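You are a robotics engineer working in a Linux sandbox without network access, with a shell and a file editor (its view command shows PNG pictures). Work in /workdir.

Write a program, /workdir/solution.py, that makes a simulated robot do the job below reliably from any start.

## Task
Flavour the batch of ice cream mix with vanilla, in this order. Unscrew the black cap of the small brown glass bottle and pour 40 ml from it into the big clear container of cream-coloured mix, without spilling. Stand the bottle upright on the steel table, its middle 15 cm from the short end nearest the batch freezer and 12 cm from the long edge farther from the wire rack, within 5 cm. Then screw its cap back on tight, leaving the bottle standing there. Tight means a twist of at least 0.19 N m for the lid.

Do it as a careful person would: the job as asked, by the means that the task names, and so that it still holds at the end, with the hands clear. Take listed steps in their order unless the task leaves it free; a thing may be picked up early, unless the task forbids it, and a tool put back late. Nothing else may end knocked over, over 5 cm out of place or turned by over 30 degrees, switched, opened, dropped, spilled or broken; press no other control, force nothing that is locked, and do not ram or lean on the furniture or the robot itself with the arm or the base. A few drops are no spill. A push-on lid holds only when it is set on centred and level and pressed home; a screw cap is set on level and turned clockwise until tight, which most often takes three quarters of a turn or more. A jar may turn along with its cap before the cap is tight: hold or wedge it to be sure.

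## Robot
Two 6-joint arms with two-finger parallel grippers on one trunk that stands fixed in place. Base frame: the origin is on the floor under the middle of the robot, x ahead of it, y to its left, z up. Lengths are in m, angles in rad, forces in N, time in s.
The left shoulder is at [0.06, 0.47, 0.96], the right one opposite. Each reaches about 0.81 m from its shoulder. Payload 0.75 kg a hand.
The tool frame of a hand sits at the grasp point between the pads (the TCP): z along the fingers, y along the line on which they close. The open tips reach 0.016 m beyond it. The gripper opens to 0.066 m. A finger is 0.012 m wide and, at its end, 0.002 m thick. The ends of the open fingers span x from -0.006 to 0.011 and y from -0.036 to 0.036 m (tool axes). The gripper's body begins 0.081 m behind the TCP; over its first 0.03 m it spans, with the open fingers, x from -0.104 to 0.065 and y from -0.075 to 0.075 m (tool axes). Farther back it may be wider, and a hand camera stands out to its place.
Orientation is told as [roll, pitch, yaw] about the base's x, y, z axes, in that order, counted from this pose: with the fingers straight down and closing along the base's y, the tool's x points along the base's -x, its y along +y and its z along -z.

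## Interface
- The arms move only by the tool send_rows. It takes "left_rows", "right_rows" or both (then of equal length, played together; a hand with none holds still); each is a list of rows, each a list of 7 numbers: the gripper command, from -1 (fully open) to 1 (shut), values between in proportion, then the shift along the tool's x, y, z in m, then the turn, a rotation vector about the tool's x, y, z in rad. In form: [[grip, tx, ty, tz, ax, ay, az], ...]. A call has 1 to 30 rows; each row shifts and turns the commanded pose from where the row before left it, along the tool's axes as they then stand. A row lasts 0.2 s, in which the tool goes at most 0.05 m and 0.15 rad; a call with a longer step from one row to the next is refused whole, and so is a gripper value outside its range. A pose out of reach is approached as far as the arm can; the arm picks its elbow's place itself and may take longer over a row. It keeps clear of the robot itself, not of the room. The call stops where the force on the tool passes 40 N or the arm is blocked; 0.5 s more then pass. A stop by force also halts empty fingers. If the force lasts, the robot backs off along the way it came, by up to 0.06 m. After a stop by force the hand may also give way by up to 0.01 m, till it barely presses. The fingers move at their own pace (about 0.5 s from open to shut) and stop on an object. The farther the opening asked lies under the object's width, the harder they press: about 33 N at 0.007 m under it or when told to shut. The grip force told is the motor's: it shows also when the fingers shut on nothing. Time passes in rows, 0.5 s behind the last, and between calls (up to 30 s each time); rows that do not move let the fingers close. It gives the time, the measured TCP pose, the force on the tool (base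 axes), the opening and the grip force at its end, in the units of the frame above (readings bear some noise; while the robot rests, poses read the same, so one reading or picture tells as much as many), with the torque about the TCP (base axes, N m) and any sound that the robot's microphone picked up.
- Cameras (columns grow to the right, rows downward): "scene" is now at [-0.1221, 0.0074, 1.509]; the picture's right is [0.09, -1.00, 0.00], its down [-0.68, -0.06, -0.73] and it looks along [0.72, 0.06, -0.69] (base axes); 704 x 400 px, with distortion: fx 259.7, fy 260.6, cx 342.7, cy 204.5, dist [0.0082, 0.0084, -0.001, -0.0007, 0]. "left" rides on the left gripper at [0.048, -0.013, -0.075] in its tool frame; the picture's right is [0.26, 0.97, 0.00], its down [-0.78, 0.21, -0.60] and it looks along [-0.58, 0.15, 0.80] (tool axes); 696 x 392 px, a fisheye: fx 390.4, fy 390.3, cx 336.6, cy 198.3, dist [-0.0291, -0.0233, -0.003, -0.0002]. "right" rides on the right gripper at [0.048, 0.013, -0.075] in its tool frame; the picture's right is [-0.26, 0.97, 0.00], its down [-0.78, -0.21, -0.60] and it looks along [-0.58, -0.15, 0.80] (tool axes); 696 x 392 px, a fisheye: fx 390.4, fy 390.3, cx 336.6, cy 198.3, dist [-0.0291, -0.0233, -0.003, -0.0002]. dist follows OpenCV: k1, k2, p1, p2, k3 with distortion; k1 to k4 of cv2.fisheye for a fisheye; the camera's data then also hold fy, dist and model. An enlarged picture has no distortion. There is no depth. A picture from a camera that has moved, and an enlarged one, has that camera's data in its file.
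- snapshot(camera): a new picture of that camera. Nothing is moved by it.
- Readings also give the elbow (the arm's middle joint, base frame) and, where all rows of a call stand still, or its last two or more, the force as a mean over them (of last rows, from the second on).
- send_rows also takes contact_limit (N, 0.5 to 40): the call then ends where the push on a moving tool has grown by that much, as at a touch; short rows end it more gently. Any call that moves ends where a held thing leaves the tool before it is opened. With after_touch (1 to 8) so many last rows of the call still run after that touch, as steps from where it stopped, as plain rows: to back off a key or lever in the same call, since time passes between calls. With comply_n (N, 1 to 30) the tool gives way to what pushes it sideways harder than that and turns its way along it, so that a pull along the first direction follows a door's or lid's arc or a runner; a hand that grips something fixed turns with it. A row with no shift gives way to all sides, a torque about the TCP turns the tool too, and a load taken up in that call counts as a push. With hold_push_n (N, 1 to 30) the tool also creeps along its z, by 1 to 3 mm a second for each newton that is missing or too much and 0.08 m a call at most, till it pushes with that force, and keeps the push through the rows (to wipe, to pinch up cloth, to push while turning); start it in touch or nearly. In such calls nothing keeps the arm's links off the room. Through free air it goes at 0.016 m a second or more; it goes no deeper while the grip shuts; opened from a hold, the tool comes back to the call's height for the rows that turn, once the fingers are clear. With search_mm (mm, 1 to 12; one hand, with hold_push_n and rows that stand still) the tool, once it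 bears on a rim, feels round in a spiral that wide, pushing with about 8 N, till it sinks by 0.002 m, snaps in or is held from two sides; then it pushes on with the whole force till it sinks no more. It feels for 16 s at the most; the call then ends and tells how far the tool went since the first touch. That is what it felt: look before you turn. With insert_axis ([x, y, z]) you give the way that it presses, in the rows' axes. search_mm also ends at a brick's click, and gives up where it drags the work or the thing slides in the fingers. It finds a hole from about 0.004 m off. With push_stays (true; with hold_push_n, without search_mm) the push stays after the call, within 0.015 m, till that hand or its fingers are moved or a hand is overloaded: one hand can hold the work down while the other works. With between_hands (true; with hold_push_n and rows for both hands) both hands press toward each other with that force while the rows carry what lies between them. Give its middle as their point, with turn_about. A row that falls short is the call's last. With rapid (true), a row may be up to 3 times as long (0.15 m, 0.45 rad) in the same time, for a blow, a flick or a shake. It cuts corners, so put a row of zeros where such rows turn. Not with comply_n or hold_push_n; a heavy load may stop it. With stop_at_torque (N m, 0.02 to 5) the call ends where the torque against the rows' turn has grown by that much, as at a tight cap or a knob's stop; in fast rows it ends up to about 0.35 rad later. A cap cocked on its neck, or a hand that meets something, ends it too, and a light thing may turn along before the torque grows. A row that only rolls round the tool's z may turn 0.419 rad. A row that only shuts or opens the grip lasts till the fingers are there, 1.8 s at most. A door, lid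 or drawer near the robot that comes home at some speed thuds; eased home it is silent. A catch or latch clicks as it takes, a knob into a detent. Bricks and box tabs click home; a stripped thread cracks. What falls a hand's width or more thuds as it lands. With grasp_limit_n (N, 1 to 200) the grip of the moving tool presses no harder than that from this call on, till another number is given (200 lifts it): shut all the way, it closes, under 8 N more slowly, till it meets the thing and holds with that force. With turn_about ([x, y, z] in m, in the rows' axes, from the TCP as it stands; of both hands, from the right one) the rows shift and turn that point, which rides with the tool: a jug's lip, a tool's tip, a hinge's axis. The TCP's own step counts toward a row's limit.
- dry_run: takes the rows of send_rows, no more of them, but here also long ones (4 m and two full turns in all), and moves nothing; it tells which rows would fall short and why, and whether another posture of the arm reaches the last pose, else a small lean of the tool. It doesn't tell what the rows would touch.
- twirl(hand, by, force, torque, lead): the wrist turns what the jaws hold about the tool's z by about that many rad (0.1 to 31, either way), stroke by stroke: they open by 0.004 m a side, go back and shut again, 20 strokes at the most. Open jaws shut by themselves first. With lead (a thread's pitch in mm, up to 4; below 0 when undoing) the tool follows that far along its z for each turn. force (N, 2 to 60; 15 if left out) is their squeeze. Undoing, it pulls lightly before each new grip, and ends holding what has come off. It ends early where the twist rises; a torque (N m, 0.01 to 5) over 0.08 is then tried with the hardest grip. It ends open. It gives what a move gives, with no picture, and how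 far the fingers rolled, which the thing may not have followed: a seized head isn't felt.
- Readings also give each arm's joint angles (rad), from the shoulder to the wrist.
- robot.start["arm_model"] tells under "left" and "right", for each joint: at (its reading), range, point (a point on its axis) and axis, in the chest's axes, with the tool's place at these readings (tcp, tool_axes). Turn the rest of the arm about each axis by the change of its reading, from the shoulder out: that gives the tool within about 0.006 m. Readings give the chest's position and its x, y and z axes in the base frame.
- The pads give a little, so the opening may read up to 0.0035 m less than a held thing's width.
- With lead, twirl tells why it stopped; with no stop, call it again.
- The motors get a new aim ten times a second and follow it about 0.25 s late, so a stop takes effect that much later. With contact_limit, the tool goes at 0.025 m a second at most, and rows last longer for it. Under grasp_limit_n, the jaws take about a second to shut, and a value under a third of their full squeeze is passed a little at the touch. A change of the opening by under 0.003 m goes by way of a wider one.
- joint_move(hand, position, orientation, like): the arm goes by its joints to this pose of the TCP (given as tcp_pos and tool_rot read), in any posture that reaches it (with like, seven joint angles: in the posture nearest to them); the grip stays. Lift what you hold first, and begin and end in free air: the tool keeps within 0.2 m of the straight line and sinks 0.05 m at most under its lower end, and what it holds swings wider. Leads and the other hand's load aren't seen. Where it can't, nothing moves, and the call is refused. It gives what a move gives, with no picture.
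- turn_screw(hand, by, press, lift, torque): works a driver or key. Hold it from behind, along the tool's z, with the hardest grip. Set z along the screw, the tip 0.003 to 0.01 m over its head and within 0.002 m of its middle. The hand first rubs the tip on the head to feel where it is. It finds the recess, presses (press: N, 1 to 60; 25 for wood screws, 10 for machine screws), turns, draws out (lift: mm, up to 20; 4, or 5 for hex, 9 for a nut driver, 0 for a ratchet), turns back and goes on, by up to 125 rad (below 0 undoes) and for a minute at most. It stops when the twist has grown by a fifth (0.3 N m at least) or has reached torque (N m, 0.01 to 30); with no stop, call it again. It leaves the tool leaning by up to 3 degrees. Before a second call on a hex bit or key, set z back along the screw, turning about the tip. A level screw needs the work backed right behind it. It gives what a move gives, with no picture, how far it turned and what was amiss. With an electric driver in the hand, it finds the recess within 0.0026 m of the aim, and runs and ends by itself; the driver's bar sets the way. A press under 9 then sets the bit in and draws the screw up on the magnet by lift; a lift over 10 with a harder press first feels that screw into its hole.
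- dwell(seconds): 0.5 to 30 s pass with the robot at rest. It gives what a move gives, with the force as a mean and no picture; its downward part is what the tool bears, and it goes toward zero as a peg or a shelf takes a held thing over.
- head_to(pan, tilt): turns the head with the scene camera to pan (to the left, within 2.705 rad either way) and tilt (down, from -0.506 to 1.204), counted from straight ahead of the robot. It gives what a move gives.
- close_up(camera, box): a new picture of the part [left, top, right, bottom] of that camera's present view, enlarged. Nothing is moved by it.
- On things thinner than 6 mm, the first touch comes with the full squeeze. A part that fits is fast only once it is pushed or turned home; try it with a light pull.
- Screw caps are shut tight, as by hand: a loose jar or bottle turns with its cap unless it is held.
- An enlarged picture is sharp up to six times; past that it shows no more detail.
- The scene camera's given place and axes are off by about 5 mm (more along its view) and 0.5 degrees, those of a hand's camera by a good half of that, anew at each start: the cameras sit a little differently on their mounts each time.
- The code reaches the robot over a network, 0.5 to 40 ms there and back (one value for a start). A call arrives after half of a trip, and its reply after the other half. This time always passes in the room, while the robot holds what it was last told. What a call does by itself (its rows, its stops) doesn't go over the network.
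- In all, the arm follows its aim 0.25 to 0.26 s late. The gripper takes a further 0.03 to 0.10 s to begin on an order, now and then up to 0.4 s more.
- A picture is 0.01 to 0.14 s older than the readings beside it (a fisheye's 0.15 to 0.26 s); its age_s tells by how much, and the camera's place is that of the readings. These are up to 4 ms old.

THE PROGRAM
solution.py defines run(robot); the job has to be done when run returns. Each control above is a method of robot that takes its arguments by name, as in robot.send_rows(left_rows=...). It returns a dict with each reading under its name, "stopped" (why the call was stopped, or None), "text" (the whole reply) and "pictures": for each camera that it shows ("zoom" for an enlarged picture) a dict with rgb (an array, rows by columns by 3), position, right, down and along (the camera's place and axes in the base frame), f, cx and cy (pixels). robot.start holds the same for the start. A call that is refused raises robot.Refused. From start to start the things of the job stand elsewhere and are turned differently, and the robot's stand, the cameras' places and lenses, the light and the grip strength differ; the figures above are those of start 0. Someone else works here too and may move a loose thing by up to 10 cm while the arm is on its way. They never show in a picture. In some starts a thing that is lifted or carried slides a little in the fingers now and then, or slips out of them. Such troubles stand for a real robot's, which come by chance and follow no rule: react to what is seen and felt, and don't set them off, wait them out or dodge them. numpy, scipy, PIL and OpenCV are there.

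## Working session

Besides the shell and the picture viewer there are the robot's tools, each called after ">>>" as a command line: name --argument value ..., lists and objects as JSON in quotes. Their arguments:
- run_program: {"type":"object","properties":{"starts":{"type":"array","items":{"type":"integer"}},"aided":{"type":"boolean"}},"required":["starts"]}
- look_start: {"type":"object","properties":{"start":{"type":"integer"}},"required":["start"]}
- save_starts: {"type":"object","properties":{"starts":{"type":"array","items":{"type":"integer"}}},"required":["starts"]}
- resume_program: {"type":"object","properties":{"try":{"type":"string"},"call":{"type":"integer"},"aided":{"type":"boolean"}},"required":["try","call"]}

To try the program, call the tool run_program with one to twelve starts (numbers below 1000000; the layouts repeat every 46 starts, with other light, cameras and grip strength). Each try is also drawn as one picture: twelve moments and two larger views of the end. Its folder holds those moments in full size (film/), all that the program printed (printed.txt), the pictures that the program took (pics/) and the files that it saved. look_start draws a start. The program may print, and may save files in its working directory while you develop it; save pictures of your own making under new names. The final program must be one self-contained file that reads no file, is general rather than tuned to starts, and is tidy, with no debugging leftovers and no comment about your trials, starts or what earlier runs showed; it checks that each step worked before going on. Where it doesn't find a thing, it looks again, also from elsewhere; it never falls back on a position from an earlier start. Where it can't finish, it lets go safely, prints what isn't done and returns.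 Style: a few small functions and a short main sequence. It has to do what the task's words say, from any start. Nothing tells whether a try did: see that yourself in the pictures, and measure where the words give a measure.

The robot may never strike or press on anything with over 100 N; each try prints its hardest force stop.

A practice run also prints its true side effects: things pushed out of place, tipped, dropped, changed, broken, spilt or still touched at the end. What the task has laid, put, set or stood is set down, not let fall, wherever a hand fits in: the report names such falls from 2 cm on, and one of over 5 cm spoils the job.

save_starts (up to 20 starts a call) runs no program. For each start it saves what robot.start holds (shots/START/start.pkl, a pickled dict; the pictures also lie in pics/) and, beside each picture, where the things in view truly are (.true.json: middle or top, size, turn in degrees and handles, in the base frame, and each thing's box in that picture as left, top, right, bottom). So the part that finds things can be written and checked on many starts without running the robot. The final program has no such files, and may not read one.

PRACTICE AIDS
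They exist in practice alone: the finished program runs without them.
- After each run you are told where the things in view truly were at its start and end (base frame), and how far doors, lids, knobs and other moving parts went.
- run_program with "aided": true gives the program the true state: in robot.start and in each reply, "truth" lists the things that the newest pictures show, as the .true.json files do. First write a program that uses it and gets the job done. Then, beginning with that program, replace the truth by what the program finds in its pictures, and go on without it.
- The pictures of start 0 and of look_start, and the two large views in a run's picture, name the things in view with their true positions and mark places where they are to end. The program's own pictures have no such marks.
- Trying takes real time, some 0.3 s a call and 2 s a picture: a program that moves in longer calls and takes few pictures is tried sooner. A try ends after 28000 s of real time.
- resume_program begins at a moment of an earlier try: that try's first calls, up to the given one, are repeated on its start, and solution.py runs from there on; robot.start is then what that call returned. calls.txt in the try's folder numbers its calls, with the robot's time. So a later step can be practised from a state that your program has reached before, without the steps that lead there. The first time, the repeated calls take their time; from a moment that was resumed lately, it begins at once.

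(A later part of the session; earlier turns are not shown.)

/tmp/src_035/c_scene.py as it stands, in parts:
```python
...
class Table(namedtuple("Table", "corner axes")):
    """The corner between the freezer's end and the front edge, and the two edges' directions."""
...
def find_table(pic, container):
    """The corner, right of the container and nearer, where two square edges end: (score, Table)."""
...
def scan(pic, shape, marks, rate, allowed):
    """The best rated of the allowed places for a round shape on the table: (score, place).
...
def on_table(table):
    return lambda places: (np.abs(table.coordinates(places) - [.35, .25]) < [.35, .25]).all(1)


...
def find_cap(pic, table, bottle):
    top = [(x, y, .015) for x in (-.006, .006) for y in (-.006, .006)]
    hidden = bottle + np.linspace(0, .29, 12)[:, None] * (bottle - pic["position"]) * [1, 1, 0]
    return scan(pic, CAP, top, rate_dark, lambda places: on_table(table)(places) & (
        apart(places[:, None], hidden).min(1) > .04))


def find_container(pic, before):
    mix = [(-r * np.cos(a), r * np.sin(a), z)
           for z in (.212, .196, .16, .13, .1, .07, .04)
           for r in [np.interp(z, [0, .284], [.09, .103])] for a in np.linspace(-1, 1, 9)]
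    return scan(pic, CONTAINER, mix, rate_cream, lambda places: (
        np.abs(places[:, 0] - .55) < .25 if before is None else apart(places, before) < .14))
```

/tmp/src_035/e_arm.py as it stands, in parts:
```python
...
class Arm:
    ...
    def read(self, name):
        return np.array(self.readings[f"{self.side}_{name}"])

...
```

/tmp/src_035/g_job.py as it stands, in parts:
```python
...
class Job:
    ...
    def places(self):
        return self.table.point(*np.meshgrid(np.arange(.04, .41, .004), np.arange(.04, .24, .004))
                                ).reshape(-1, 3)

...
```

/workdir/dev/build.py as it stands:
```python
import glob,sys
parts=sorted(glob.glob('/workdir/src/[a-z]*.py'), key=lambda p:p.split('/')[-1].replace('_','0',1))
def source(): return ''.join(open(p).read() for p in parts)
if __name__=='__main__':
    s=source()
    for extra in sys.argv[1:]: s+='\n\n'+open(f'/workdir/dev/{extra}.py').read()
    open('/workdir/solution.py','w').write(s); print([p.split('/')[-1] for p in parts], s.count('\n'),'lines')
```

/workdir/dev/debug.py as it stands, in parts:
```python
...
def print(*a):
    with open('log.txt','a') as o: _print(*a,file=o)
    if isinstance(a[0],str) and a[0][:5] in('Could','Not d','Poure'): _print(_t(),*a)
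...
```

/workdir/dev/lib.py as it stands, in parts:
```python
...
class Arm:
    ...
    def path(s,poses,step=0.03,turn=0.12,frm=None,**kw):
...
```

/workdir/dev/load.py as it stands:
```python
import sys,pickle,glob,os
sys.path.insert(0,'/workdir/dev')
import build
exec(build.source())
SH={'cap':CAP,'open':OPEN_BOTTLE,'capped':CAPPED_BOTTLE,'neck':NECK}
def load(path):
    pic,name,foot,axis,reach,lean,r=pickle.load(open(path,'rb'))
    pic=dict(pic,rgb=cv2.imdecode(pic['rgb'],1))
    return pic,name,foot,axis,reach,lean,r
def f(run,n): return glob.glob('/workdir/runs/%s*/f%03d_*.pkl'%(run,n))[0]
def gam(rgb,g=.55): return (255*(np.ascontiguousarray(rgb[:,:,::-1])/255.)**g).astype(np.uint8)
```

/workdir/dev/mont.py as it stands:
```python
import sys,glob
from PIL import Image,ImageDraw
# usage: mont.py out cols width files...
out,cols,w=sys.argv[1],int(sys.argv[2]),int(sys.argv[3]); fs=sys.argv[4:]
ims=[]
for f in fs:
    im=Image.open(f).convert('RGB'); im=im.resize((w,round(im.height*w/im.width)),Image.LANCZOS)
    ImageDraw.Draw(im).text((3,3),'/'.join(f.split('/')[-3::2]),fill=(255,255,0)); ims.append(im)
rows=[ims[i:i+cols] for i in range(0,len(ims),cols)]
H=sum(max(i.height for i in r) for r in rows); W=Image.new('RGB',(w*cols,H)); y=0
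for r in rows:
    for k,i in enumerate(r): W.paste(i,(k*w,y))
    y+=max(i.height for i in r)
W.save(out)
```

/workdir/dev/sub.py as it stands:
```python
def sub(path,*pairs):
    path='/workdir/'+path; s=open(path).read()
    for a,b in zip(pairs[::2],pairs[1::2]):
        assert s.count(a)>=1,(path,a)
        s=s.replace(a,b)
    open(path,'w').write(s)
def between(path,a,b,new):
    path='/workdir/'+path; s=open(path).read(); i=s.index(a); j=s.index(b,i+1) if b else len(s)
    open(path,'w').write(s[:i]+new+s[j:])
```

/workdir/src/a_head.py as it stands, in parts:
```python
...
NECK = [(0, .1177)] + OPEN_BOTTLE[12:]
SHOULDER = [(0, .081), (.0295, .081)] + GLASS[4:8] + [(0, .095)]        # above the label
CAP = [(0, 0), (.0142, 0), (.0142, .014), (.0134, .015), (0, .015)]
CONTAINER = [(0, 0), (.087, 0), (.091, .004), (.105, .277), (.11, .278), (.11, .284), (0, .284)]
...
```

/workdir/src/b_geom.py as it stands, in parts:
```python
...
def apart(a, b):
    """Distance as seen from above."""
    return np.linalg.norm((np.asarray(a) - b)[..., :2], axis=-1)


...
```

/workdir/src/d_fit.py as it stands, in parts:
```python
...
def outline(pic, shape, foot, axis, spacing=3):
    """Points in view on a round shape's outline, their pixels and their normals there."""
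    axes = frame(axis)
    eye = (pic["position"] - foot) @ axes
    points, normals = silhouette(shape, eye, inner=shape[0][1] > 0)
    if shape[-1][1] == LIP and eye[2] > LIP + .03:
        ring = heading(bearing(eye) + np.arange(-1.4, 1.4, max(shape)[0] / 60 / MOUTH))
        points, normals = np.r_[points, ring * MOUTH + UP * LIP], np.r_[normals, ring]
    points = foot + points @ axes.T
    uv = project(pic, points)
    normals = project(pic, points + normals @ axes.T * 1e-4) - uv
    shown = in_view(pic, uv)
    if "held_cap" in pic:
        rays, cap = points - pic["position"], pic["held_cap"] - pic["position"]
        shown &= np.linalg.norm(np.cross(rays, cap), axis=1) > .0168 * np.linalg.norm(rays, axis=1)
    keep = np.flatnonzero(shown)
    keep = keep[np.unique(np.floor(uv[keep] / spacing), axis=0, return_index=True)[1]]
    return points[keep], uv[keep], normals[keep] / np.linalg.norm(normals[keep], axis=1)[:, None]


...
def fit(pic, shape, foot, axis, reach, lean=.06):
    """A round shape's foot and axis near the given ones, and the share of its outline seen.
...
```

```bash
cd /workdir; cat > /tmp/reg.py <<'E'
exec(open('/workdir/dev/load.py').read())
import time
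res=[]
for run in sys.argv[2:]:
  for p in sorted(glob.glob('/workdir/runs/%s/f*.pkl'%run)):
    pic,name,foot,axis,reach,lean,r=load(p)
    who=p.split('/')[-1][5:-4]
    if who=='close_in' and name!='cap' and not(pic['position'][2]<1.1 or pic['along'][2]>-.5): continue
    t=time.process_time(); n=fit(pic,SH[name],foot,axis,reach,lean); t=time.process_time()-t
    h=(SH[name][-1][1]+SH[name][0][1])/2
    res.append((p[14:],who,name,r[2],n[2],(n[0]+n[1]*h-r[0]-r[1]*h)*1e3,n[1]-r[1],t))
pickle.dump(res,open(sys.argv[1],'wb'))
E
export OMP_NUM_THREADS=1; time (python3 /tmp/reg.py /tmp/a.pk 035_start20 035_start21 035_start14 035_start29 > /tmp/a.txt & python3 /tmp/reg.py /tmp/b.pk '034_*' 035_start33 > /tmp/b.txt; wait); python3 - <<'E'
import pickle,numpy as np,collections
R=pickle.load(open('/tmp/a.pk','rb'))+pickle.load(open('/tmp/b.pk','rb'))
G=collections.defaultdict(list)
for r in R: G[r[1],r[2]].append(r)
for k,v in G.items():
    qo,qn=np.array([[r[3],r[4]] for r in v]).T; d=np.array([r[5] for r in v]); a=np.array([np.linalg.norm(r[6]) for r in v])
    print(k,len(v),'q old',np.percentile(qo,[0,10,50]).round(2),'new',np.percentile(qn,[0,10,50]).round(2),'d mean',d.mean(0).round(2),'|d|',np.percentile(np.linalg.norm(d,axis=1),[50,90,100]).round(1),'ax',np.percentile(a,[50,90,100]).round(3),'t %.2f'%np.mean([r[7] for r in v]))
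for r in R:
    if (np.linalg.norm(r[5])>3 or r[4]<.5) and max(r[3],r[4])>.35: print(r[0],r[2],'%.2f %.2f'%r[3:5],r[5].round(1))
E
```

```text
('spot', 'capped') 35 q old [0.56 0.6  0.84] new [0.6  0.66 0.87] d mean [ 0.13 -0.01  0.  ] |d| [0.1 0.6 2.4] ax [0.001 0.003 0.005] t 0.52
('close_in', 'capped') 60 q old [0.62 0.76 0.85] new [0.65 0.74 0.84] d mean [-0.03 -0.16 -0.07] |d| [0.2 0.8 5.7] ax [0.005 0.018 0.048] t 0.79
('look_at_load', 'capped') 30 q old [0.23 0.29 0.53] new [0.24 0.28 0.5 ] d mean [-0.08  0.6   0.92] |d| [ 0.9  6.4 19.6] ax [0.018 0.079 0.115] t 0.98
('spot', 'cap') 84 q old [0.26 0.36 0.55] new [0.15 0.36 0.54] d mean [-0.34  0.31 -0.01] |d| [ 0.5  6.2 19.1] ax [0.001 0.002 0.003] t 0.27
('spot', 'open') 44 q old [0.54 0.72 0.84] new [0.57 0.67 0.83] d mean [ 0.27 -0.02 -0.01] |d| [0.1 1.3 3.9] ax [0.001 0.005 0.006] t 0.51
('close_in', 'open') 93 q old [0.71 0.83 0.93] new [0.68 0.82 0.93] d mean [-0.07  0.08 -0.07] |d| [0.1 0.3 5.6] ax [0.002 0.008 0.055] t 0.72
('look_at_load', 'open') 95 q old [0.7  0.84 0.92] new [0.7  0.85 0.92] d mean [ 0.02  0.01 -0.03] |d| [0.  0.1 1.5] ax [0.001 0.002 0.009] t 0.66
('close_in', 'cap') 42 q old [0.56 0.63 0.73] new [0.67 0.74 0.86] d mean [0.2  0.14 1.17] |d| [2.1 4.  4.4] ax [0.002 0.005 0.006] t 0.44
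('look_at_load', 'cap') 54 q old [0.43 0.53 0.66] new [0.47 0.59 0.77] d mean [ 0.08 -0.07 -0.32] |d| [1.5 2.5 4.8] ax [0.01  0.028 0.036] t 0.71
('set_cap', 'neck') 91 q old [0.4  0.78 0.89] new [0.31 0.61 0.79] d mean [ 0.08  0.02 -0.28] |d| [0.5 1.8 2.5] ax [0.    0.001 0.002] t 0.45
('wears_cap', 'cap') 3 q old [0.62 0.66 0.78] new [0.73 0.73 0.74] d mean [0.06 0.11 0.13] |d| [0.1 0.4 0.5] ax [0. 0. 0.] t 0.16
('wears_cap', 'neck') 3 q old [0.49 0.49 0.49] new [0.48 0.49 0.53] d mean [0.02 0.04 0.01] |d| [0.1 0.1 0.1] ax [0.    0.001 0.001] t 0.20
035_start20/f033_look_at_load.pkl cap 0.57 0.47 [-1.8  0.1  1.6]
035_start20/f036_look_at_load.pkl cap 0.58 0.48 [-1.2  0.1  1.9]
035_start20/f037_spot.pkl cap 0.43 0.46 [ 0.   0.  -0.1]
035_start20/f039_spot.pkl cap 0.40 0.44 [ 0.  0. -0.]
035_start20/f040_spot.pkl cap 0.37 0.36 [ 5.9  1.9 -0. ]
035_start20/f041_spot.pkl cap 0.57 0.47 [0.4 0.3 0.1]
035_start20/f043_spot.pkl cap 0.42 0.42 [-0. -0.  0.]
035_start20/f045_spot.pkl cap 0.41 0.47 [-0. -0.  0.]
035_start20/f046_spot.pkl cap 0.26 0.37 [5.7 2.7 0. ]
035_start20/f047_spot.pkl cap 0.52 0.44 [0.4 0.2 0. ]
035_start20/f059_spot.pkl cap 0.41 0.44 [ 0.  0. -0.]
035_start20/f060_spot.pkl cap 0.41 0.19 [-17.9   0.2  -0. ]
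035_start20/f061_spot.pkl cap 0.45 0.45 [ 0. -0. -0.]
035_start20/f062_spot.pkl cap 0.30 0.40 [ 4.6  1.6 -0. ]
035_start20/f063_spot.pkl cap 0.62 0.43 [ 0.5  0.3 -0. ]
035_start20/f065_spot.pkl cap 0.52 0.45 [ 0.5  0.3 -0. ]
035_start20/f074_set_cap.pkl neck 0.66 0.49 [ 0.5  2.1 -0.9]
035_start20/f077_spot.pkl cap 0.63 0.42 [0.8 0.2 0. ]
035_start20/f079_spot.pkl cap 0.40 0.46 [ 0.  0. -0.]
035_start20/f081_spot.pkl cap 0.42 0.45 [-0. -0. -0.]
035_start20/f082_spot.pkl cap 0.35 0.43 [ 6.4  1.2 -0. ]
035_start20/f083_spot.pkl cap 0.40 0.45 [ 0. -0. -0.]
035_start20/f084_spot.pkl cap 0.37 0.19 [-16.2   3.2  -0. ]
035_start20/f085_spot.pkl cap 0.40 0.45 [ 0.  0. -0.]
035_start20/f086_spot.pkl cap 0.41 0.46 [-0.  0. -0.]
035_start20/f087_spot.pkl cap 0.62 0.43 [0.6 0.4 0. ]
035_start20/f089_spot.pkl cap 0.68 0.43 [0.6 0.4 0.1]
035_start20/f099_spot.pkl cap 0.39 0.48 [-0. -0. -0.]
035_start20/f100_spot.pkl cap 0.40 0.43 [ 0.  -0.1 -0.1]
035_start20/f101_spot.pkl cap 0.44 0.47 [ 0.  0. -0.]
035_start20/f103_spot.pkl cap 0.61 0.45 [0.7 0.3 0.1]
035_start20/f105_spot.pkl cap 0.38 0.43 [ 0.  0. -0.]
035_start20/f106_spot.pkl cap 0.38 0.15 [-18.4   1.4  -0. ]
035_start20/f107_spot.pkl cap 0.62 0.45 [ 0.5 -0.5  0.1]
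035_start20/f113_look_at_load.pkl cap 0.53 0.60 [-1.9 -0.9  2.5]
035_start20/f116_set_cap.pkl neck 0.61 0.31 [-0.4 -0.1 -0.9]
035_start20/f119_look_at_load.pkl cap 0.43 0.58 [-3.2 -0.7  3.5]
035_start21/f009_close_in.pkl open 0.92 0.89 [-5.   2.1 -1.2]
035_start21/f010_close_in.pkl open 0.94 0.92 [ 3.  -1.1  0.8]
035_start21/f064_spot.pkl cap 0.59 0.46 [0.1 0.5 0. ]
035_start21/f066_spot.pkl cap 0.66 0.44 [0.  0.5 0.1]
035_start14/f007_look_at_load.pkl capped 0.40 0.41 [-0.8 -1.5  0.9]
035_start14/f008_look_at_load.pkl capped 0.47 0.44 [ 3.9 -3.4 -1.9]
035_start14/f009_look_at_load.pkl capped 0.30 0.35 [ 3.9  1.7 -1.9]
035_start14/f010_look_at_load.pkl capped 0.48 0.50 [-3.   1.8  3.2]
035_start14/f011_look_at_load.pkl capped 0.58 0.57 [-1.7 -0.4  2.9]
035_start14/f013_look_at_load.pkl capped 0.45 0.44 [ 0.3 -0.1 -0.2]
035_start14/f014_look_at_load.pkl capped 0.59 0.49 [-4.9  2.   2.6]
035_start29/f032_close_in.pkl open 0.89 0.96 [-1.7  3.9 -1.2]
034_start11/f027_close_in.pkl cap 0.85 0.86 [0.4 1.1 3.7]
034_start11/f028_close_in.pkl cap 0.59 0.81 [0.6 1.3 2.8]
034_start11/f036_close_in.pkl cap 0.81 0.89 [ 0.9 -1.   3.7]
034_start11/f045_close_in.pkl cap 0.82 0.90 [ 0.9 -0.9  3.6]
034_start11/f054_close_in.pkl cap 0.83 0.88 [ 0.9 -1.   3.7]
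034_start11/f063_close_in.pkl cap 0.82 0.86 [ 0.9 -0.9  3.5]
034_start13/f013_spot.pkl open 0.63 0.57 [ 3.9 -0.1 -0.1]
034_start13/f028_spot.pkl cap 0.29 0.35 [-0.1 -0.5 -0. ]
034_start13/f032_close_in.pkl cap 0.92 0.92 [0.9 0.1 3.8]
034_start3/f006_wears_cap.pkl neck 0.49 0.48 [-0.   0.1 -0. ]
034_start3/f010_close_in.pkl capped 0.76 0.72 [ 2.5 -4.9  1.5]
034_start3/f031_close_in.pkl cap 0.78 0.88 [0. 1. 4.]
034_start4/f030_close_in.pkl cap 0.72 0.89 [1.1 0.4 4. ]
034_start4/f031_close_in.pkl cap 0.64 0.74 [1.5 0.5 2.9]
034_start7/f024_close_in.pkl cap 0.80 0.88 [ 1.6 -0.1  4.1]
034_start7/f029_close_in.pkl cap 0.83 0.87 [ 1.6 -0.1  4.1]
034_start8/f023_close_in.pkl cap 0.75 0.83 [-0.2  1.3  3.8]
035_start33/f007_look_at_load.pkl capped 0.41 0.44 [-3.1  0.8  2.9]
035_start33/f010_look_at_load.pkl capped 0.37 0.35 [-0.2  0.2  0.2]
035_start33/f013_look_at_load.pkl capped 0.32 0.37 [9.1 5.6 6.7]
035_start33/f030_spot.pkl cap 0.48 0.75 [ 6.6 -3.2  0.2]
035_start33/f031_spot.pkl cap 0.36 0.41 [ 0.6  1.8 -0. ]
real	3m32.159s
user	6m10.562s
sys	0m5.475s
```

```bash
cd /workdir; cat > /tmp/aim.py <<'E'
import sys,re,ast
sys.path.insert(0,'/workdir/dev'); import build
src=build.source(); var=sys.argv[1]
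if 'o' in var: src=src.replace("inner=shape[0][1] > 0","inner=shape[0][1] > 0 and shape is not NECK")
if '3' in var: src=src.replace("CAP = [(0, 0), (.0142, 0), (.0142, .014), (.0134, .015)","CAP = [(0, 0), (.0143, 0), (.0143, .014), (.0135, .015)")
build.source=lambda:src
exec(open('/workdir/dev/load.py').read())
axes=lambda p:np.c_[p['right'],p['down'],p['along']]
rows=[]
for run in sorted(glob.glob('/workdir/runs/03[45]_*')):
    if 'start31' in run: continue
    name=run.split('/')[-1]; ld=None; E=[]
    for line in open(run+'/log.txt'):
        m=re.search(r'fit (\d+) look_at_load cap',line)
        if m:
            pic,_,foot,axis,reach,lean,r=load(f(name,int(m[1]))); n=fit(pic,CAP,foot,axis,reach,lean); ld=(pic,n[0],r[0])
        m=re.search(r'fit (\d+) set_cap neck',line)
        if m: k=int(m[1])
        m=re.search(r'AIM \w+ est (\[.*?\]) h (\S+) true (\[.*?\]) h (\S+)',line)
        if m and 'nan' not in m[3]:
            if name=='035_start20' or float(m[4])<136: continue
            pic,_,foot,axis,reach,lean,r=load(f(name,k)); n=fit(pic,NECK,foot,axis,reach,lean)
            A=axes(pic)@axes(ld[0]).T; p=pic['position']-A@ld[0]['position']
            d=p+A@ld[1]-n[0]; h=d@n[1]; est=((d-h*n[1])@A)[:2]*1e3
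            E.append([*(est-ast.literal_eval(m[3])),h*1e3-float(m[4]),n[2],*(np.array(ast.literal_eval(m[1]))-ast.literal_eval(m[3]))])
    if E: E=np.array(E); rows.append(E.mean(0)); print(var,name,len(E),'err',E.mean(0)[:3].round(1),'sd',E.std(0)[:3].round(1),'qmin %.2f'%E[:,3].min(),'old',E.mean(0)[4:].round(1),flush=True)
print(var,'mean',np.mean(rows,0).round(2),'sd',np.std(rows,0).round(2))
E
export OMP_NUM_THREADS=1; (python3 /tmp/aim.py i > /tmp/a.txt & python3 /tmp/aim.py o > /tmp/b.txt; wait); cat /tmp/a.txt /tmp/b.txt
```

```text
i 034_start11 2 err [ 0.2 -0.3 -0.5] sd [0.5 0.  0.5] qmin 0.60 old [-1.  -0.4]
i 034_start13 2 err [0.7 0.8 1.2] sd [0.4 0.1 2.2] qmin 0.71 old [-0.1  0.9]
i 034_start3 6 err [ 0.2  0.5 -0.2] sd [1.  0.4 0.8] qmin 0.57 old [-1.4  0.1]
i 034_start4 8 err [ 0.1  0.5 -4.6] sd [0.5 0.6 1.3] qmin 0.77 old [-1.2  0.8]
i 034_start7 4 err [ 0.5 -0.4 -0.2] sd [0.3 0.2 0.8] qmin 0.59 old [-0.7  0. ]
i 034_start8 2 err [ 0.4  0.6 -0.4] sd [0.1 0.1 0.3] qmin 0.62 old [-0.5  0.2]
i 035_start14 6 err [ 0.6 -0.4  0.2] sd [0.5 0.3 0.3] qmin 0.69 old [ 0.4 -0.3]
i 035_start21 20 err [ 0.4  0.2 -0.2] sd [0.8 0.4 0.7] qmin 0.65 old [0.4 0.3]
i 035_start29 4 err [ 0.6  0.1 -0.1] sd [0.3 0.4 0.8] qmin 0.59 old [1.2 0.2]
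i 035_start33 11 err [ 1.  -0.3  0.7] sd [0.3 0.3 0.6] qmin 0.61 old [ 0.6 -0.4]
i mean [ 0.48  0.14 -0.41  0.78 -0.24  0.15] sd [0.27 0.42 1.49 0.05 0.8  0.43]
o 034_start11 2 err [ 0.2 -0.3 -0.4] sd [0.4 0.  0.6] qmin 0.59 old [-1.  -0.4]
o 034_start13 2 err [0.7 0.8 1.3] sd [0.5 0.1 2.2] qmin 0.74 old [-0.1  0.9]
o 034_start3 6 err [0.3 0.5 0. ] sd [1.  0.4 0.5] qmin 0.57 old [-1.4  0.1]
o 034_start4 8 err [ 0.1  0.5 -4.6] sd [0.5 0.6 1.3] qmin 0.77 old [-1.2  0.8]
o 034_start7 4 err [ 0.5 -0.4 -0.2] sd [0.3 0.2 0.8] qmin 0.59 old [-0.7  0. ]
o 034_start8 2 err [ 0.4  0.6 -0.4] sd [0.1 0.1 0.4] qmin 0.60 old [-0.5  0.2]
o 035_start14 6 err [ 0.6 -0.4  0.3] sd [0.5 0.3 0.4] qmin 0.67 old [ 0.4 -0.3]
o 035_start21 20 err [ 0.5  0.2 -0.1] sd [0.8 0.4 0.8] qmin 0.64 old [0.4 0.3]
o 035_start29 4 err [ 0.6  0.1 -0.3] sd [0.3 0.4 0.7] qmin 0.54 old [1.2 0.2]
o 035_start33 11 err [ 1.  -0.3  0.7] sd [0.4 0.3 0.7] qmin 0.61 old [ 0.6 -0.4]
o mean [ 0.5   0.14 -0.37  0.77 -0.24  0.15] sd [0.25 0.43 1.5  0.05 0.8  0.43]
```

```bash
cd /workdir; python3 - <<'E'
import sys; sys.path.insert(0,'/workdir/dev')
from sub import *
sub('src/a_head.py','CAP = [(0, 0), (.0142, 0), (.0142, .014), (.0134, .015), (0, .015)]','CAP = [(0, 0), (.0143, 0), (.0143, .014), (.0135, .015), (0, .015)]')
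E
cd runs; grep -h -E "spot cap |TRUE lid|find_cap" 035_start20/log.txt | cut -c1-110 | sed -n 1,50p; python3 ../dev/mont.py /tmp/m.png 6 260 035_start20/f0{12,37,39,40,41,43,46,59,60,62,63,79,82,84}_spot.jpg 035_start21/f06{4,6}_spot.jpg 034_start13/f028_spot.jpg 035_start33/f03{0,1}_spot.jpg 034_start{3,4,7,8,11}/f01[0-9]_spot.jpg
```

```text
        TRUE lid [0.285, -0.062, 1.021] yaw 27.0 tilt 0
        TRUE lid [0.285, -0.062, 1.021] yaw 27.0 tilt 0
        TRUE lid [0.285, -0.062, 1.021] yaw 27.0 tilt 0
        TRUE lid [0.285, -0.062, 1.021] yaw 27.0 tilt 0
        TRUE lid [0.286, -0.101, 1.021] yaw 32.0 tilt 0
        TRUE lid [0.286, -0.101, 1.021] yaw 32.0 tilt 0
        TRUE lid [0.442, -0.347, 0.897] yaw 106.0 tilt 0
[146.7 #110]   fit 12 spot cap q 0.65 foot [0.4448, -0.3537, 0.89] d mm [5.8, -4.7, 0.0] axis [0.0, -0.001, 1.
        TRUE lid [0.442, -0.347, 0.897] yaw 106.0 tilt 0
        TRUE lid [0.442, -0.347, 0.897] yaw 106.0 tilt 0
        TRUE lid [0.442, -0.347, 0.897] yaw 106.0 tilt 0
        TRUE lid [0.442, -0.347, 0.897] yaw 106.0 tilt 0
        TRUE lid [0.442, -0.347, 0.897] yaw 106.0 tilt 0
        TRUE lid [0.442, -0.347, 0.897] yaw 106.0 tilt 0
        TRUE lid [0.442, -0.347, 0.897] yaw 106.0 tilt 0
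        TRUE lid [0.442, -0.347, 0.897] yaw 106.0 tilt 0
        TRUE lid [0.442, -0.347, 0.897] yaw 106.0 tilt 0
        TRUE lid [0.442, -0.347, 0.897] yaw 106.0 tilt 0
        TRUE lid [0.442, -0.347, 0.897] yaw 106.0 tilt 0
[241.4 #195]   fit 25 spot cap q 0.64 foot [0.4448, -0.3536, 0.89] d mm [-0.0, 0.1, 0.0] axis [-0.0, -0.0, 1.0
        TRUE lid [0.442, -0.347, 0.897] yaw 106.0 tilt 0
        TRUE lid [0.442, -0.347, 0.897] yaw 106.0 tilt 0
        TRUE lid [0.442, -0.347, 0.897] yaw 106.0 tilt 0
[241.4 #200]   fit 27 spot cap q 0.63 foot [0.4447, -0.3536, 0.8901] d mm [-0.0, -0.0, 0.0] axis [0.0, -0.0, 1
[335.9 #271]   fit 37 spot cap q 0.43 foot [0.3163, -0.074, 0.89] d mm [13.3, -5.0, 0.0] axis [0.001, -0.0, 1.
[335.9 #271]   find_cap 0.37 [0.308, -0.219, 0.89]
[335.9 #272]   fit 38 spot cap q 0.35 foot [0.3014, -0.2101, 0.89] d mm [-6.7, 8.8, 0.0] axis [0.001, 0.0, 1.0
[340.5 #276]   fit 39 spot cap q 0.40 foot [0.3165, -0.0739, 0.89] d mm [13.5, -4.9, 0.0] axis [-0.0, -0.0, 1.
[340.5 #276]   find_cap 0.47 [0.305, -0.219, 0.89]
[340.5 #277]   fit 40 spot cap q 0.37 foot [0.2949, -0.2123, 0.89] d mm [-10.5, 6.3, 0.0] axis [-0.0, 0.0, 1.0
[345.8 #281]   fit 41 spot cap q 0.57 foot [0.3175, -0.0749, 0.89] d mm [14.5, -5.9, -0.0] axis [-0.0, 0.0, 1.
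[345.8 #286]   fit 43 spot cap q 0.42 foot [0.3179, -0.0746, 0.8899] d mm [0.4, 0.3, -0.0] axis [0.0, 0.0, 1.0
[345.8 #286]   find_cap 0.42 [0.311, -0.217, 0.89]
[345.8 #287]   fit 44 spot cap q 0.29 foot [0.3194, -0.2168, 0.89] d mm [7.9, -0.0, -0.0] axis [0.0, -0.0, 1.0
[352.6 #291]   fit 45 spot cap q 0.41 foot [0.3165, -0.074, 0.89] d mm [-1.0, 1.0, 0.0] axis [0.0, -0.001, 1.0
[352.6 #291]   find_cap 0.44 [0.303, -0.218, 0.89]
[352.6 #292]   fit 46 spot cap q 0.26 foot [0.2945, -0.2123, 0.89] d mm [-8.0, 5.3, -0.0] axis [0.0, -0.0, 1.0
[357.7 #296]   fit 47 spot cap q 0.52 foot [0.3174, -0.0749, 0.8899] d mm [-0.1, 0.1, -0.0] axis [0.001, 0.0, 
[455.6 #374]   fit 59 spot cap q 0.41 foot [0.3174, -0.0698, 0.89] d mm [14.4, -0.8, 0.0] axis [-0.0, 0.0, 1.0
[455.6 #374]   find_cap 0.36 [0.311, -0.217, 0.89]
[455.6 #375]   fit 60 spot cap q 0.41 foot [0.3188, -0.2142, 0.89] d mm [7.4, 2.4, 0.0] axis [0.0, -0.0, 1.0]
[461.2 #379]   fit 61 spot cap q 0.45 foot [0.3162, -0.069, 0.89] d mm [13.2, 0.0, -0.0] axis [0.0, -0.001, 1.
[461.2 #379]   find_cap 0.45 [0.305, -0.219, 0.89]
[461.2 #380]   fit 62 spot cap q 0.30 foot [0.2969, -0.2132, 0.89] d mm [-8.4, 5.4, -0.0] axis [0.0, 0.001, 1.
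[466.9 #384]   fit 63 spot cap q 0.62 foot [0.3169, -0.0701, 0.89] d mm [13.9, -1.1, 0.0] axis [-0.001, 0.0, 1
[466.9 #389]   fit 65 spot cap q 0.52 foot [0.317, -0.0701, 0.89] d mm [0.1, 0.0, -0.0] axis [-0.0, 0.0, 1.0]
[566.0 #464]   fit 77 spot cap q 0.63 foot [0.3115, -0.0673, 0.89] d mm [8.5, 1.7, -0.0] axis [-0.0, -0.001, 1
[566.0 #469]   fit 79 spot cap q 0.40 foot [0.3123, -0.067, 0.8899] d mm [0.8, 0.3, -0.0] axis [-0.0, -0.001, 
[566.0 #469]   find_cap 0.35 [0.313, -0.214, 0.89]
[566.0 #470]   fit 80 spot cap q 0.34 foot [0.3174, -0.2158, 0.89] d mm [4.7, -1.6, 0.0] axis [-0.0, -0.0, 1.0Traceback (most recent call last):
  File "/workdir/runs/../dev/mont.py", line 7, in <module>
    im=Image.open(f).convert('RGB'); im=im.resize((w,round(im.height*w/im.width)),Image.LANCZOS)
       ~~~~~~~~~~^^^
    fp = builtins.open(filename, "rb")
FileNotFoundError: [Errno 2] No such file or directory: '034_start7/f01[0-9]_spot.jpg'
```

View /tmp/m.png

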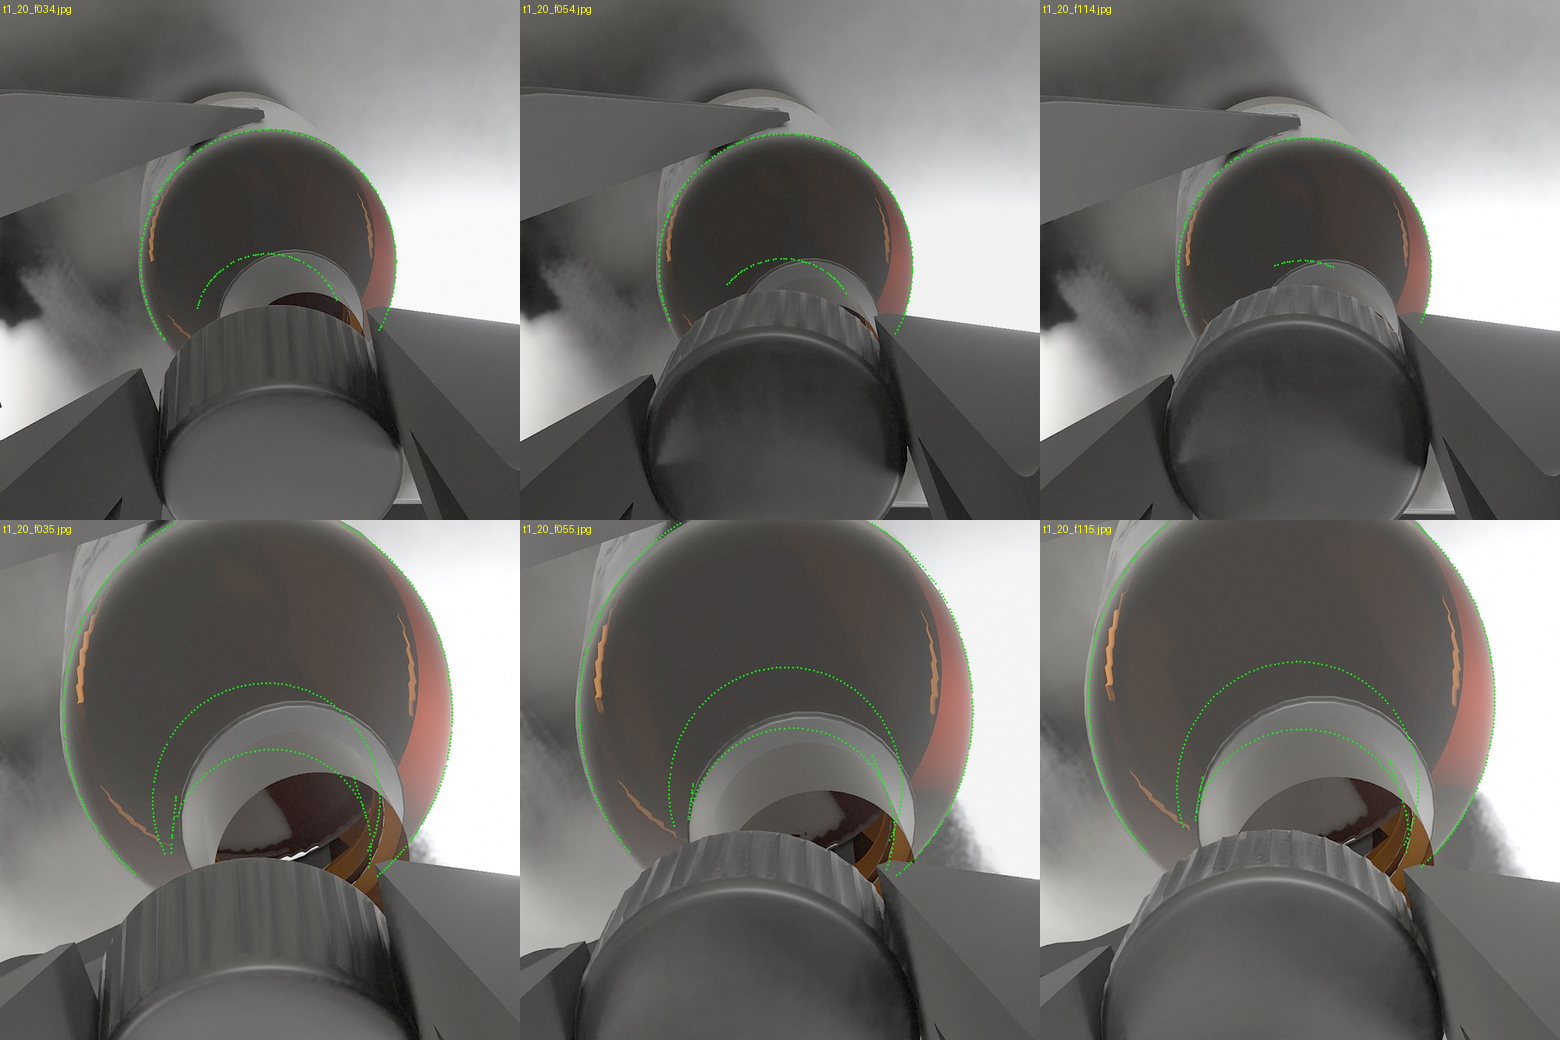

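```bash
cd /workdir/runs; python3 ../dev/mont.py /tmp/m2.png 6 240 035_start20/f0{12,37,39,40,41,43,46,59,60,62,63,79,82,84}_spot.jpg 035_start21/f06{4,6}_spot.jpg 034_start13/f028_spot.jpg 035_start33/f03{0,1}_spot.jpg $(for r in 034_start{3,4,7,8,11}; do n=$(grep -m1 "spot cap " $r/log.txt | awk '{for(i=1;i<NF;i++) if($i=="fit") print $(i+1)}'); printf "$r/f%03d_spot.jpg " $n; done)
```

```text
(no output)
```

View /tmp/m2.png

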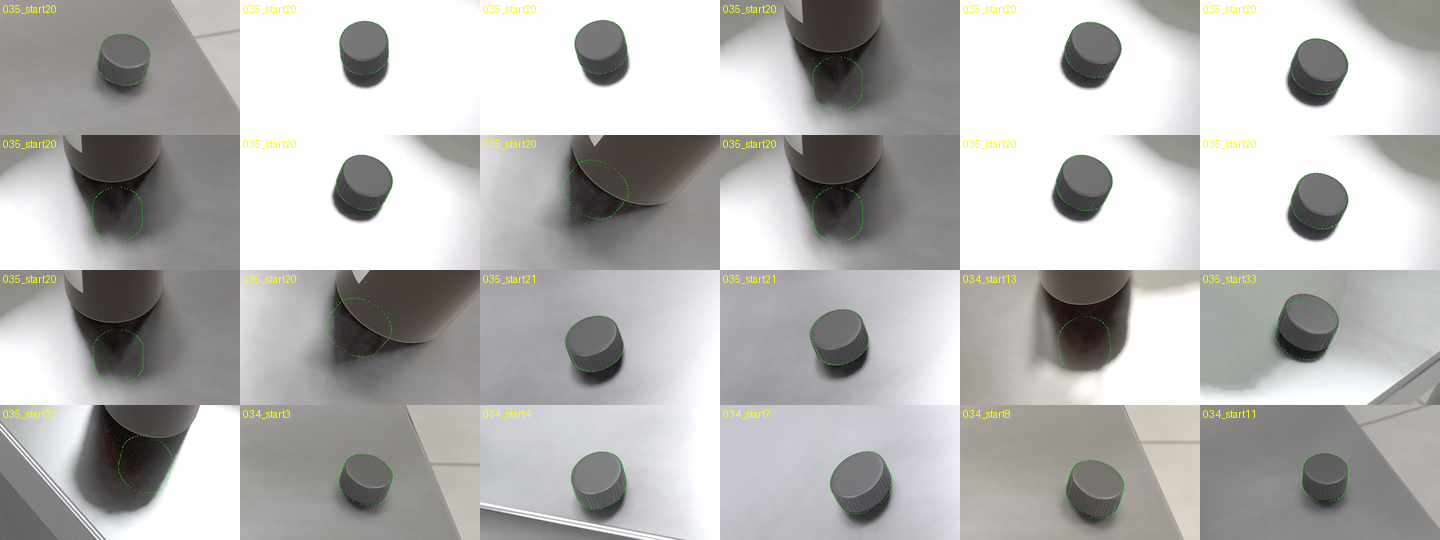

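```bash
cd /workdir/runs; ls 035_start20/pics | head -12; ls 035_start20/pics | wc -l; cat $(ls 035_start20/pics/*scene*.json | head -3); ls -d */ | wc -l; du -sh /workdir/runs; df -h /workdir | tail -1
```

```text
000_left.json
000_left.png
000_right.json
000_right.png
000_scene.json
000_scene.png
014_scene.json
014_scene.png
015_scene.json
015_scene.png
016_scene.json
016_scene.png
358
{"position": [-0.1222, -0.0201, 1.5128], "right": [-0.2301, -0.9732, 0.0], "down": [-0.6361, 0.1504, -0.7568], "along": [0.7365, -0.1742, -0.6537], "f": 283.2, "cx": 342.7, "cy": 204.5, "fy": 284.2, "dist": [0.0082, 0.0084, -0.001, -0.0007, 0], "model": "radial", "age_s": 0.037}{"position": [-0.1222, -0.0201, 1.5128], "right": [-0.2301, -0.9732, 0.0], "down": [-0.6361, 0.1504, -0.7568], "along": [0.7365, -0.1742, -0.6537], "f": 283.2, "cx": 342.7, "cy": 204.5, "fy": 284.2, "dist": [0.0082, 0.0084, -0.001, -0.0007, 0], "model": "radial", "age_s": 0.035}{"position": [-0.1222, -0.0201, 1.5128], "right": [-0.2301, -0.9732, 0.0], "down": [-0.6361, 0.1504, -0.7568], "along": [0.7365, -0.1742, -0.6537], "f": 283.2, "cx": 342.7, "cy": 204.5, "fy": 284.2, "dist": [0.0082, 0.0084, -0.001, -0.0007, 0], "model": "radial", "age_s": 0.043}53
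1.9G	/workdir/runs
/dev/vda        252G  3.5G   78G   5% /
```

```bash
cd /workdir; cat > /tmp/mkcaps.py <<'E'
exec(open('/workdir/dev/load.py').read())
import json,re
def rd(p):
    d=json.load(open(p[:-4]+'.json')); d={k:np.array(v) if isinstance(v,list) and k!='dist' else v for k,v in d.items()}
    d['rgb']=cv2.imread(p)[:,:,::-1].copy(); return d
out=[]
for run in sorted(glob.glob('/workdir/runs/0[23]*')):
    if not os.path.exists(run+'/log.txt'): continue
    pics=sorted(glob.glob(run+'/pics/*.png'),key=lambda p:int(os.path.basename(p).split('_')[0]))
    zooms={}
    for i,p in enumerate(pics):
        if 'zoom' in p:
            d=json.load(open(p[:-4]+'.json')); zooms[tuple(np.round(d['along'],3))+(round(d['cx']),round(d['cy']),round(d['f']))]=i
    seen=[]; bottle=None; table=None
    for p in sorted(glob.glob(run+'/f*_spot.pkl')):
        try: pic,name,foot,axis,reach,lean,r=load(p)
        except Exception: continue
        if name!='cap':
            if r[2]>.5: bottle=r[0]
            continue
        if r[2]<.38 or bottle is None or apart(r[0],bottle)<.09: continue
        key=tuple(np.round(pic['along'],3))+(round(pic['cx']),round(pic['cy']),round(pic['f']))
        if key not in zooms: continue
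        sc=[q for q in pics[:zooms[key]] if 'scene' in q][-1]; s=rd(sc)
        k=(*np.round(r[0][:2],2),*np.round(s['along'],1))
        if k in seen: continue
        seen.append(k)
        if table is None:
            s0=rd(run+'/pics/000_scene.png'); table=find_table(s0,find_container(s0,None)[1])[1]
        out.append((sc[14:],s,tuple(table),bottle,r[0]))
pickle.dump(out,open('/workdir/dev/caps.pkl','wb')); print(len(out))
for n,s,t,b,c in out:
    sc,pl=find_cap(s,Table(*t),b); print(n,'%.2f'%sc,'miss %.3f'%apart(pl,c))
E
python3 /tmp/mkcaps.py
```

```text
24
034_start11/pics/135_scene.png 0.73 miss 0.001
034_start11/pics/493_scene.png 0.34 miss 0.002
034_start13/pics/135_scene.png 0.63 miss 0.145
034_start13/pics/235_scene.png 0.61 miss 0.144
034_start3/pics/137_scene.png 0.64 miss 0.006
034_start4/pics/151_scene.png 0.71 miss 0.003
034_start7/pics/087_scene.png 0.77 miss 0.002
034_start8/pics/099_scene.png 0.77 miss 0.258
035_start14/pics/203_scene.png 0.65 miss 0.003
035_start20/pics/131_scene.png 0.57 miss 0.004
035_start20/pics/304_scene.png 0.37 miss 0.144
035_start20/pics/309_scene.png 0.47 miss 0.145
035_start20/pics/314_scene.png 0.35 miss 0.139
035_start20/pics/504_scene.png 0.35 miss 0.147
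035_start20/pics/514_scene.png 0.46 miss 0.153
035_start20/pics/531_scene.png 0.24 miss 0.152
035_start21/pics/093_scene.png 0.68 miss 0.002
035_start21/pics/210_scene.png 0.66 miss 0.002
035_start21/pics/477_scene.png 0.64 miss 0.001
035_start29/pics/152_scene.png 0.70 miss 0.005
035_start31/pics/562_scene.png 0.75 miss 0.014
035_start31/pics/562_scene.png 0.75 miss 0.004
035_start33/pics/192_scene.png 0.77 miss 0.183
035_start33/pics/197_scene.png 0.49 miss 0.179
```

```bash
cd /workdir; cat > /tmp/caps.py <<'E'
exec(open('/workdir/dev/load.py').read())
D=pickle.load(open('/workdir/dev/caps.pkl','rb'))
def r1(outside,inside,marks):
    return np.clip((outside-inside).mean(2),-.1,.3).mean(1)*3
def r2(outside,inside,marks):
    # marks: 4 on the side, 12 round about
    m=marks.mean(2); c=m[:,4:]-m[:,:4].mean(1,keepdims=True)
    return np.clip(np.sort(c,1)[:,:3].mean(1),-1,.4)*1.5+np.clip((outside-inside).mean(2),-.1,.2).mean(1)*2
def cands(pic,table,bottle,rate,marks,n=3):
    sight=(bottle-pic['position'])*[1,1,0]
    out=list(bottle+np.linspace(-.2,.29,20)[:,None]*sight); res=[]
    for k in range(n):
        s,p=scan(pic,CAP,marks,rate,lambda places:on_table(table)(places)&(apart(places[:,None],np.array(out)).min(1)>.04))
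        res.append((s,p)); out.append(p)
        if apart(p,c)<.02: break
    return res
side=[(-.0143,y,z) for y in (-.005,.005) for z in (.002,.007)]
ring=[(.034*np.cos(a),.026*np.sin(a),.003) for a in np.arange(0,6.2,.5236)]
for n,s,t,b,c in D[int(sys.argv[1])::2]:
    line=n[:28].ljust(29)
    for rate,m in ((r1,side),(r2,side+ring)):
        line+=' | '+' '.join('%.2f%s'%(q,'*' if apart(p,c)<.02 else ' ') for q,p in cands(s,Table(*t),b,rate,m)).ljust(18)
    print(line,flush=True)
E
export OMP_NUM_THREADS=1; time (python3 /tmp/caps.py 0 > /tmp/a.txt & python3 /tmp/caps.py 1 > /tmp/b.txt; wait); cat /tmp/a.txt /tmp/b.txt
```

```text
034_start11/pics/135_scene.p  | 0.90*              | 1.00*             
034_start13/pics/135_scene.p  | 0.81*              | 0.97*             
034_start3/pics/137_scene.pn  | 0.90*              | 1.00*             
034_start7/pics/087_scene.pn  | 0.90*              | 1.00*             
035_start14/pics/203_scene.p  | 0.90*              | 1.00*             
035_start20/pics/304_scene.p  | 0.90*              | 1.00*             
035_start20/pics/314_scene.p  | 0.90*              | 1.00*             
035_start20/pics/514_scene.p  | 0.90*              | 1.00*             
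035_start21/pics/093_scene.p  | 0.90*              | 1.00*             
035_start21/pics/477_scene.p  | 0.90*              | 1.00*             
035_start31/pics/562_scene.p  | 0.90*              | 1.00*             
035_start33/pics/192_scene.p  | 0.89*              | 1.00*             
034_start11/pics/493_scene.p  | 0.90*              | 1.00*             
034_start13/pics/235_scene.p  | 0.80*              | 0.98*             
034_start4/pics/151_scene.pn  | 0.90*              | 1.00*             
034_start8/pics/099_scene.pn  | 0.89*              | 1.00*             
035_start20/pics/131_scene.p  | 0.88*              | 1.00*             
035_start20/pics/309_scene.p  | 0.90*              | 1.00*             
035_start20/pics/504_scene.p  | 0.90*              | 1.00*             
035_start20/pics/531_scene.p  | 0.90*              | 1.00*             
035_start21/pics/210_scene.p  | 0.90*              | 1.00*             
035_start29/pics/152_scene.p  | 0.89*              | 1.00*             
035_start31/pics/562_scene.p  | 0.90*              | 1.00*             
035_start33/pics/197_scene.p  | 0.90*              | 1.00*             
real	0m48.185s
user	1m34.916s
sys	0m0.343s
```

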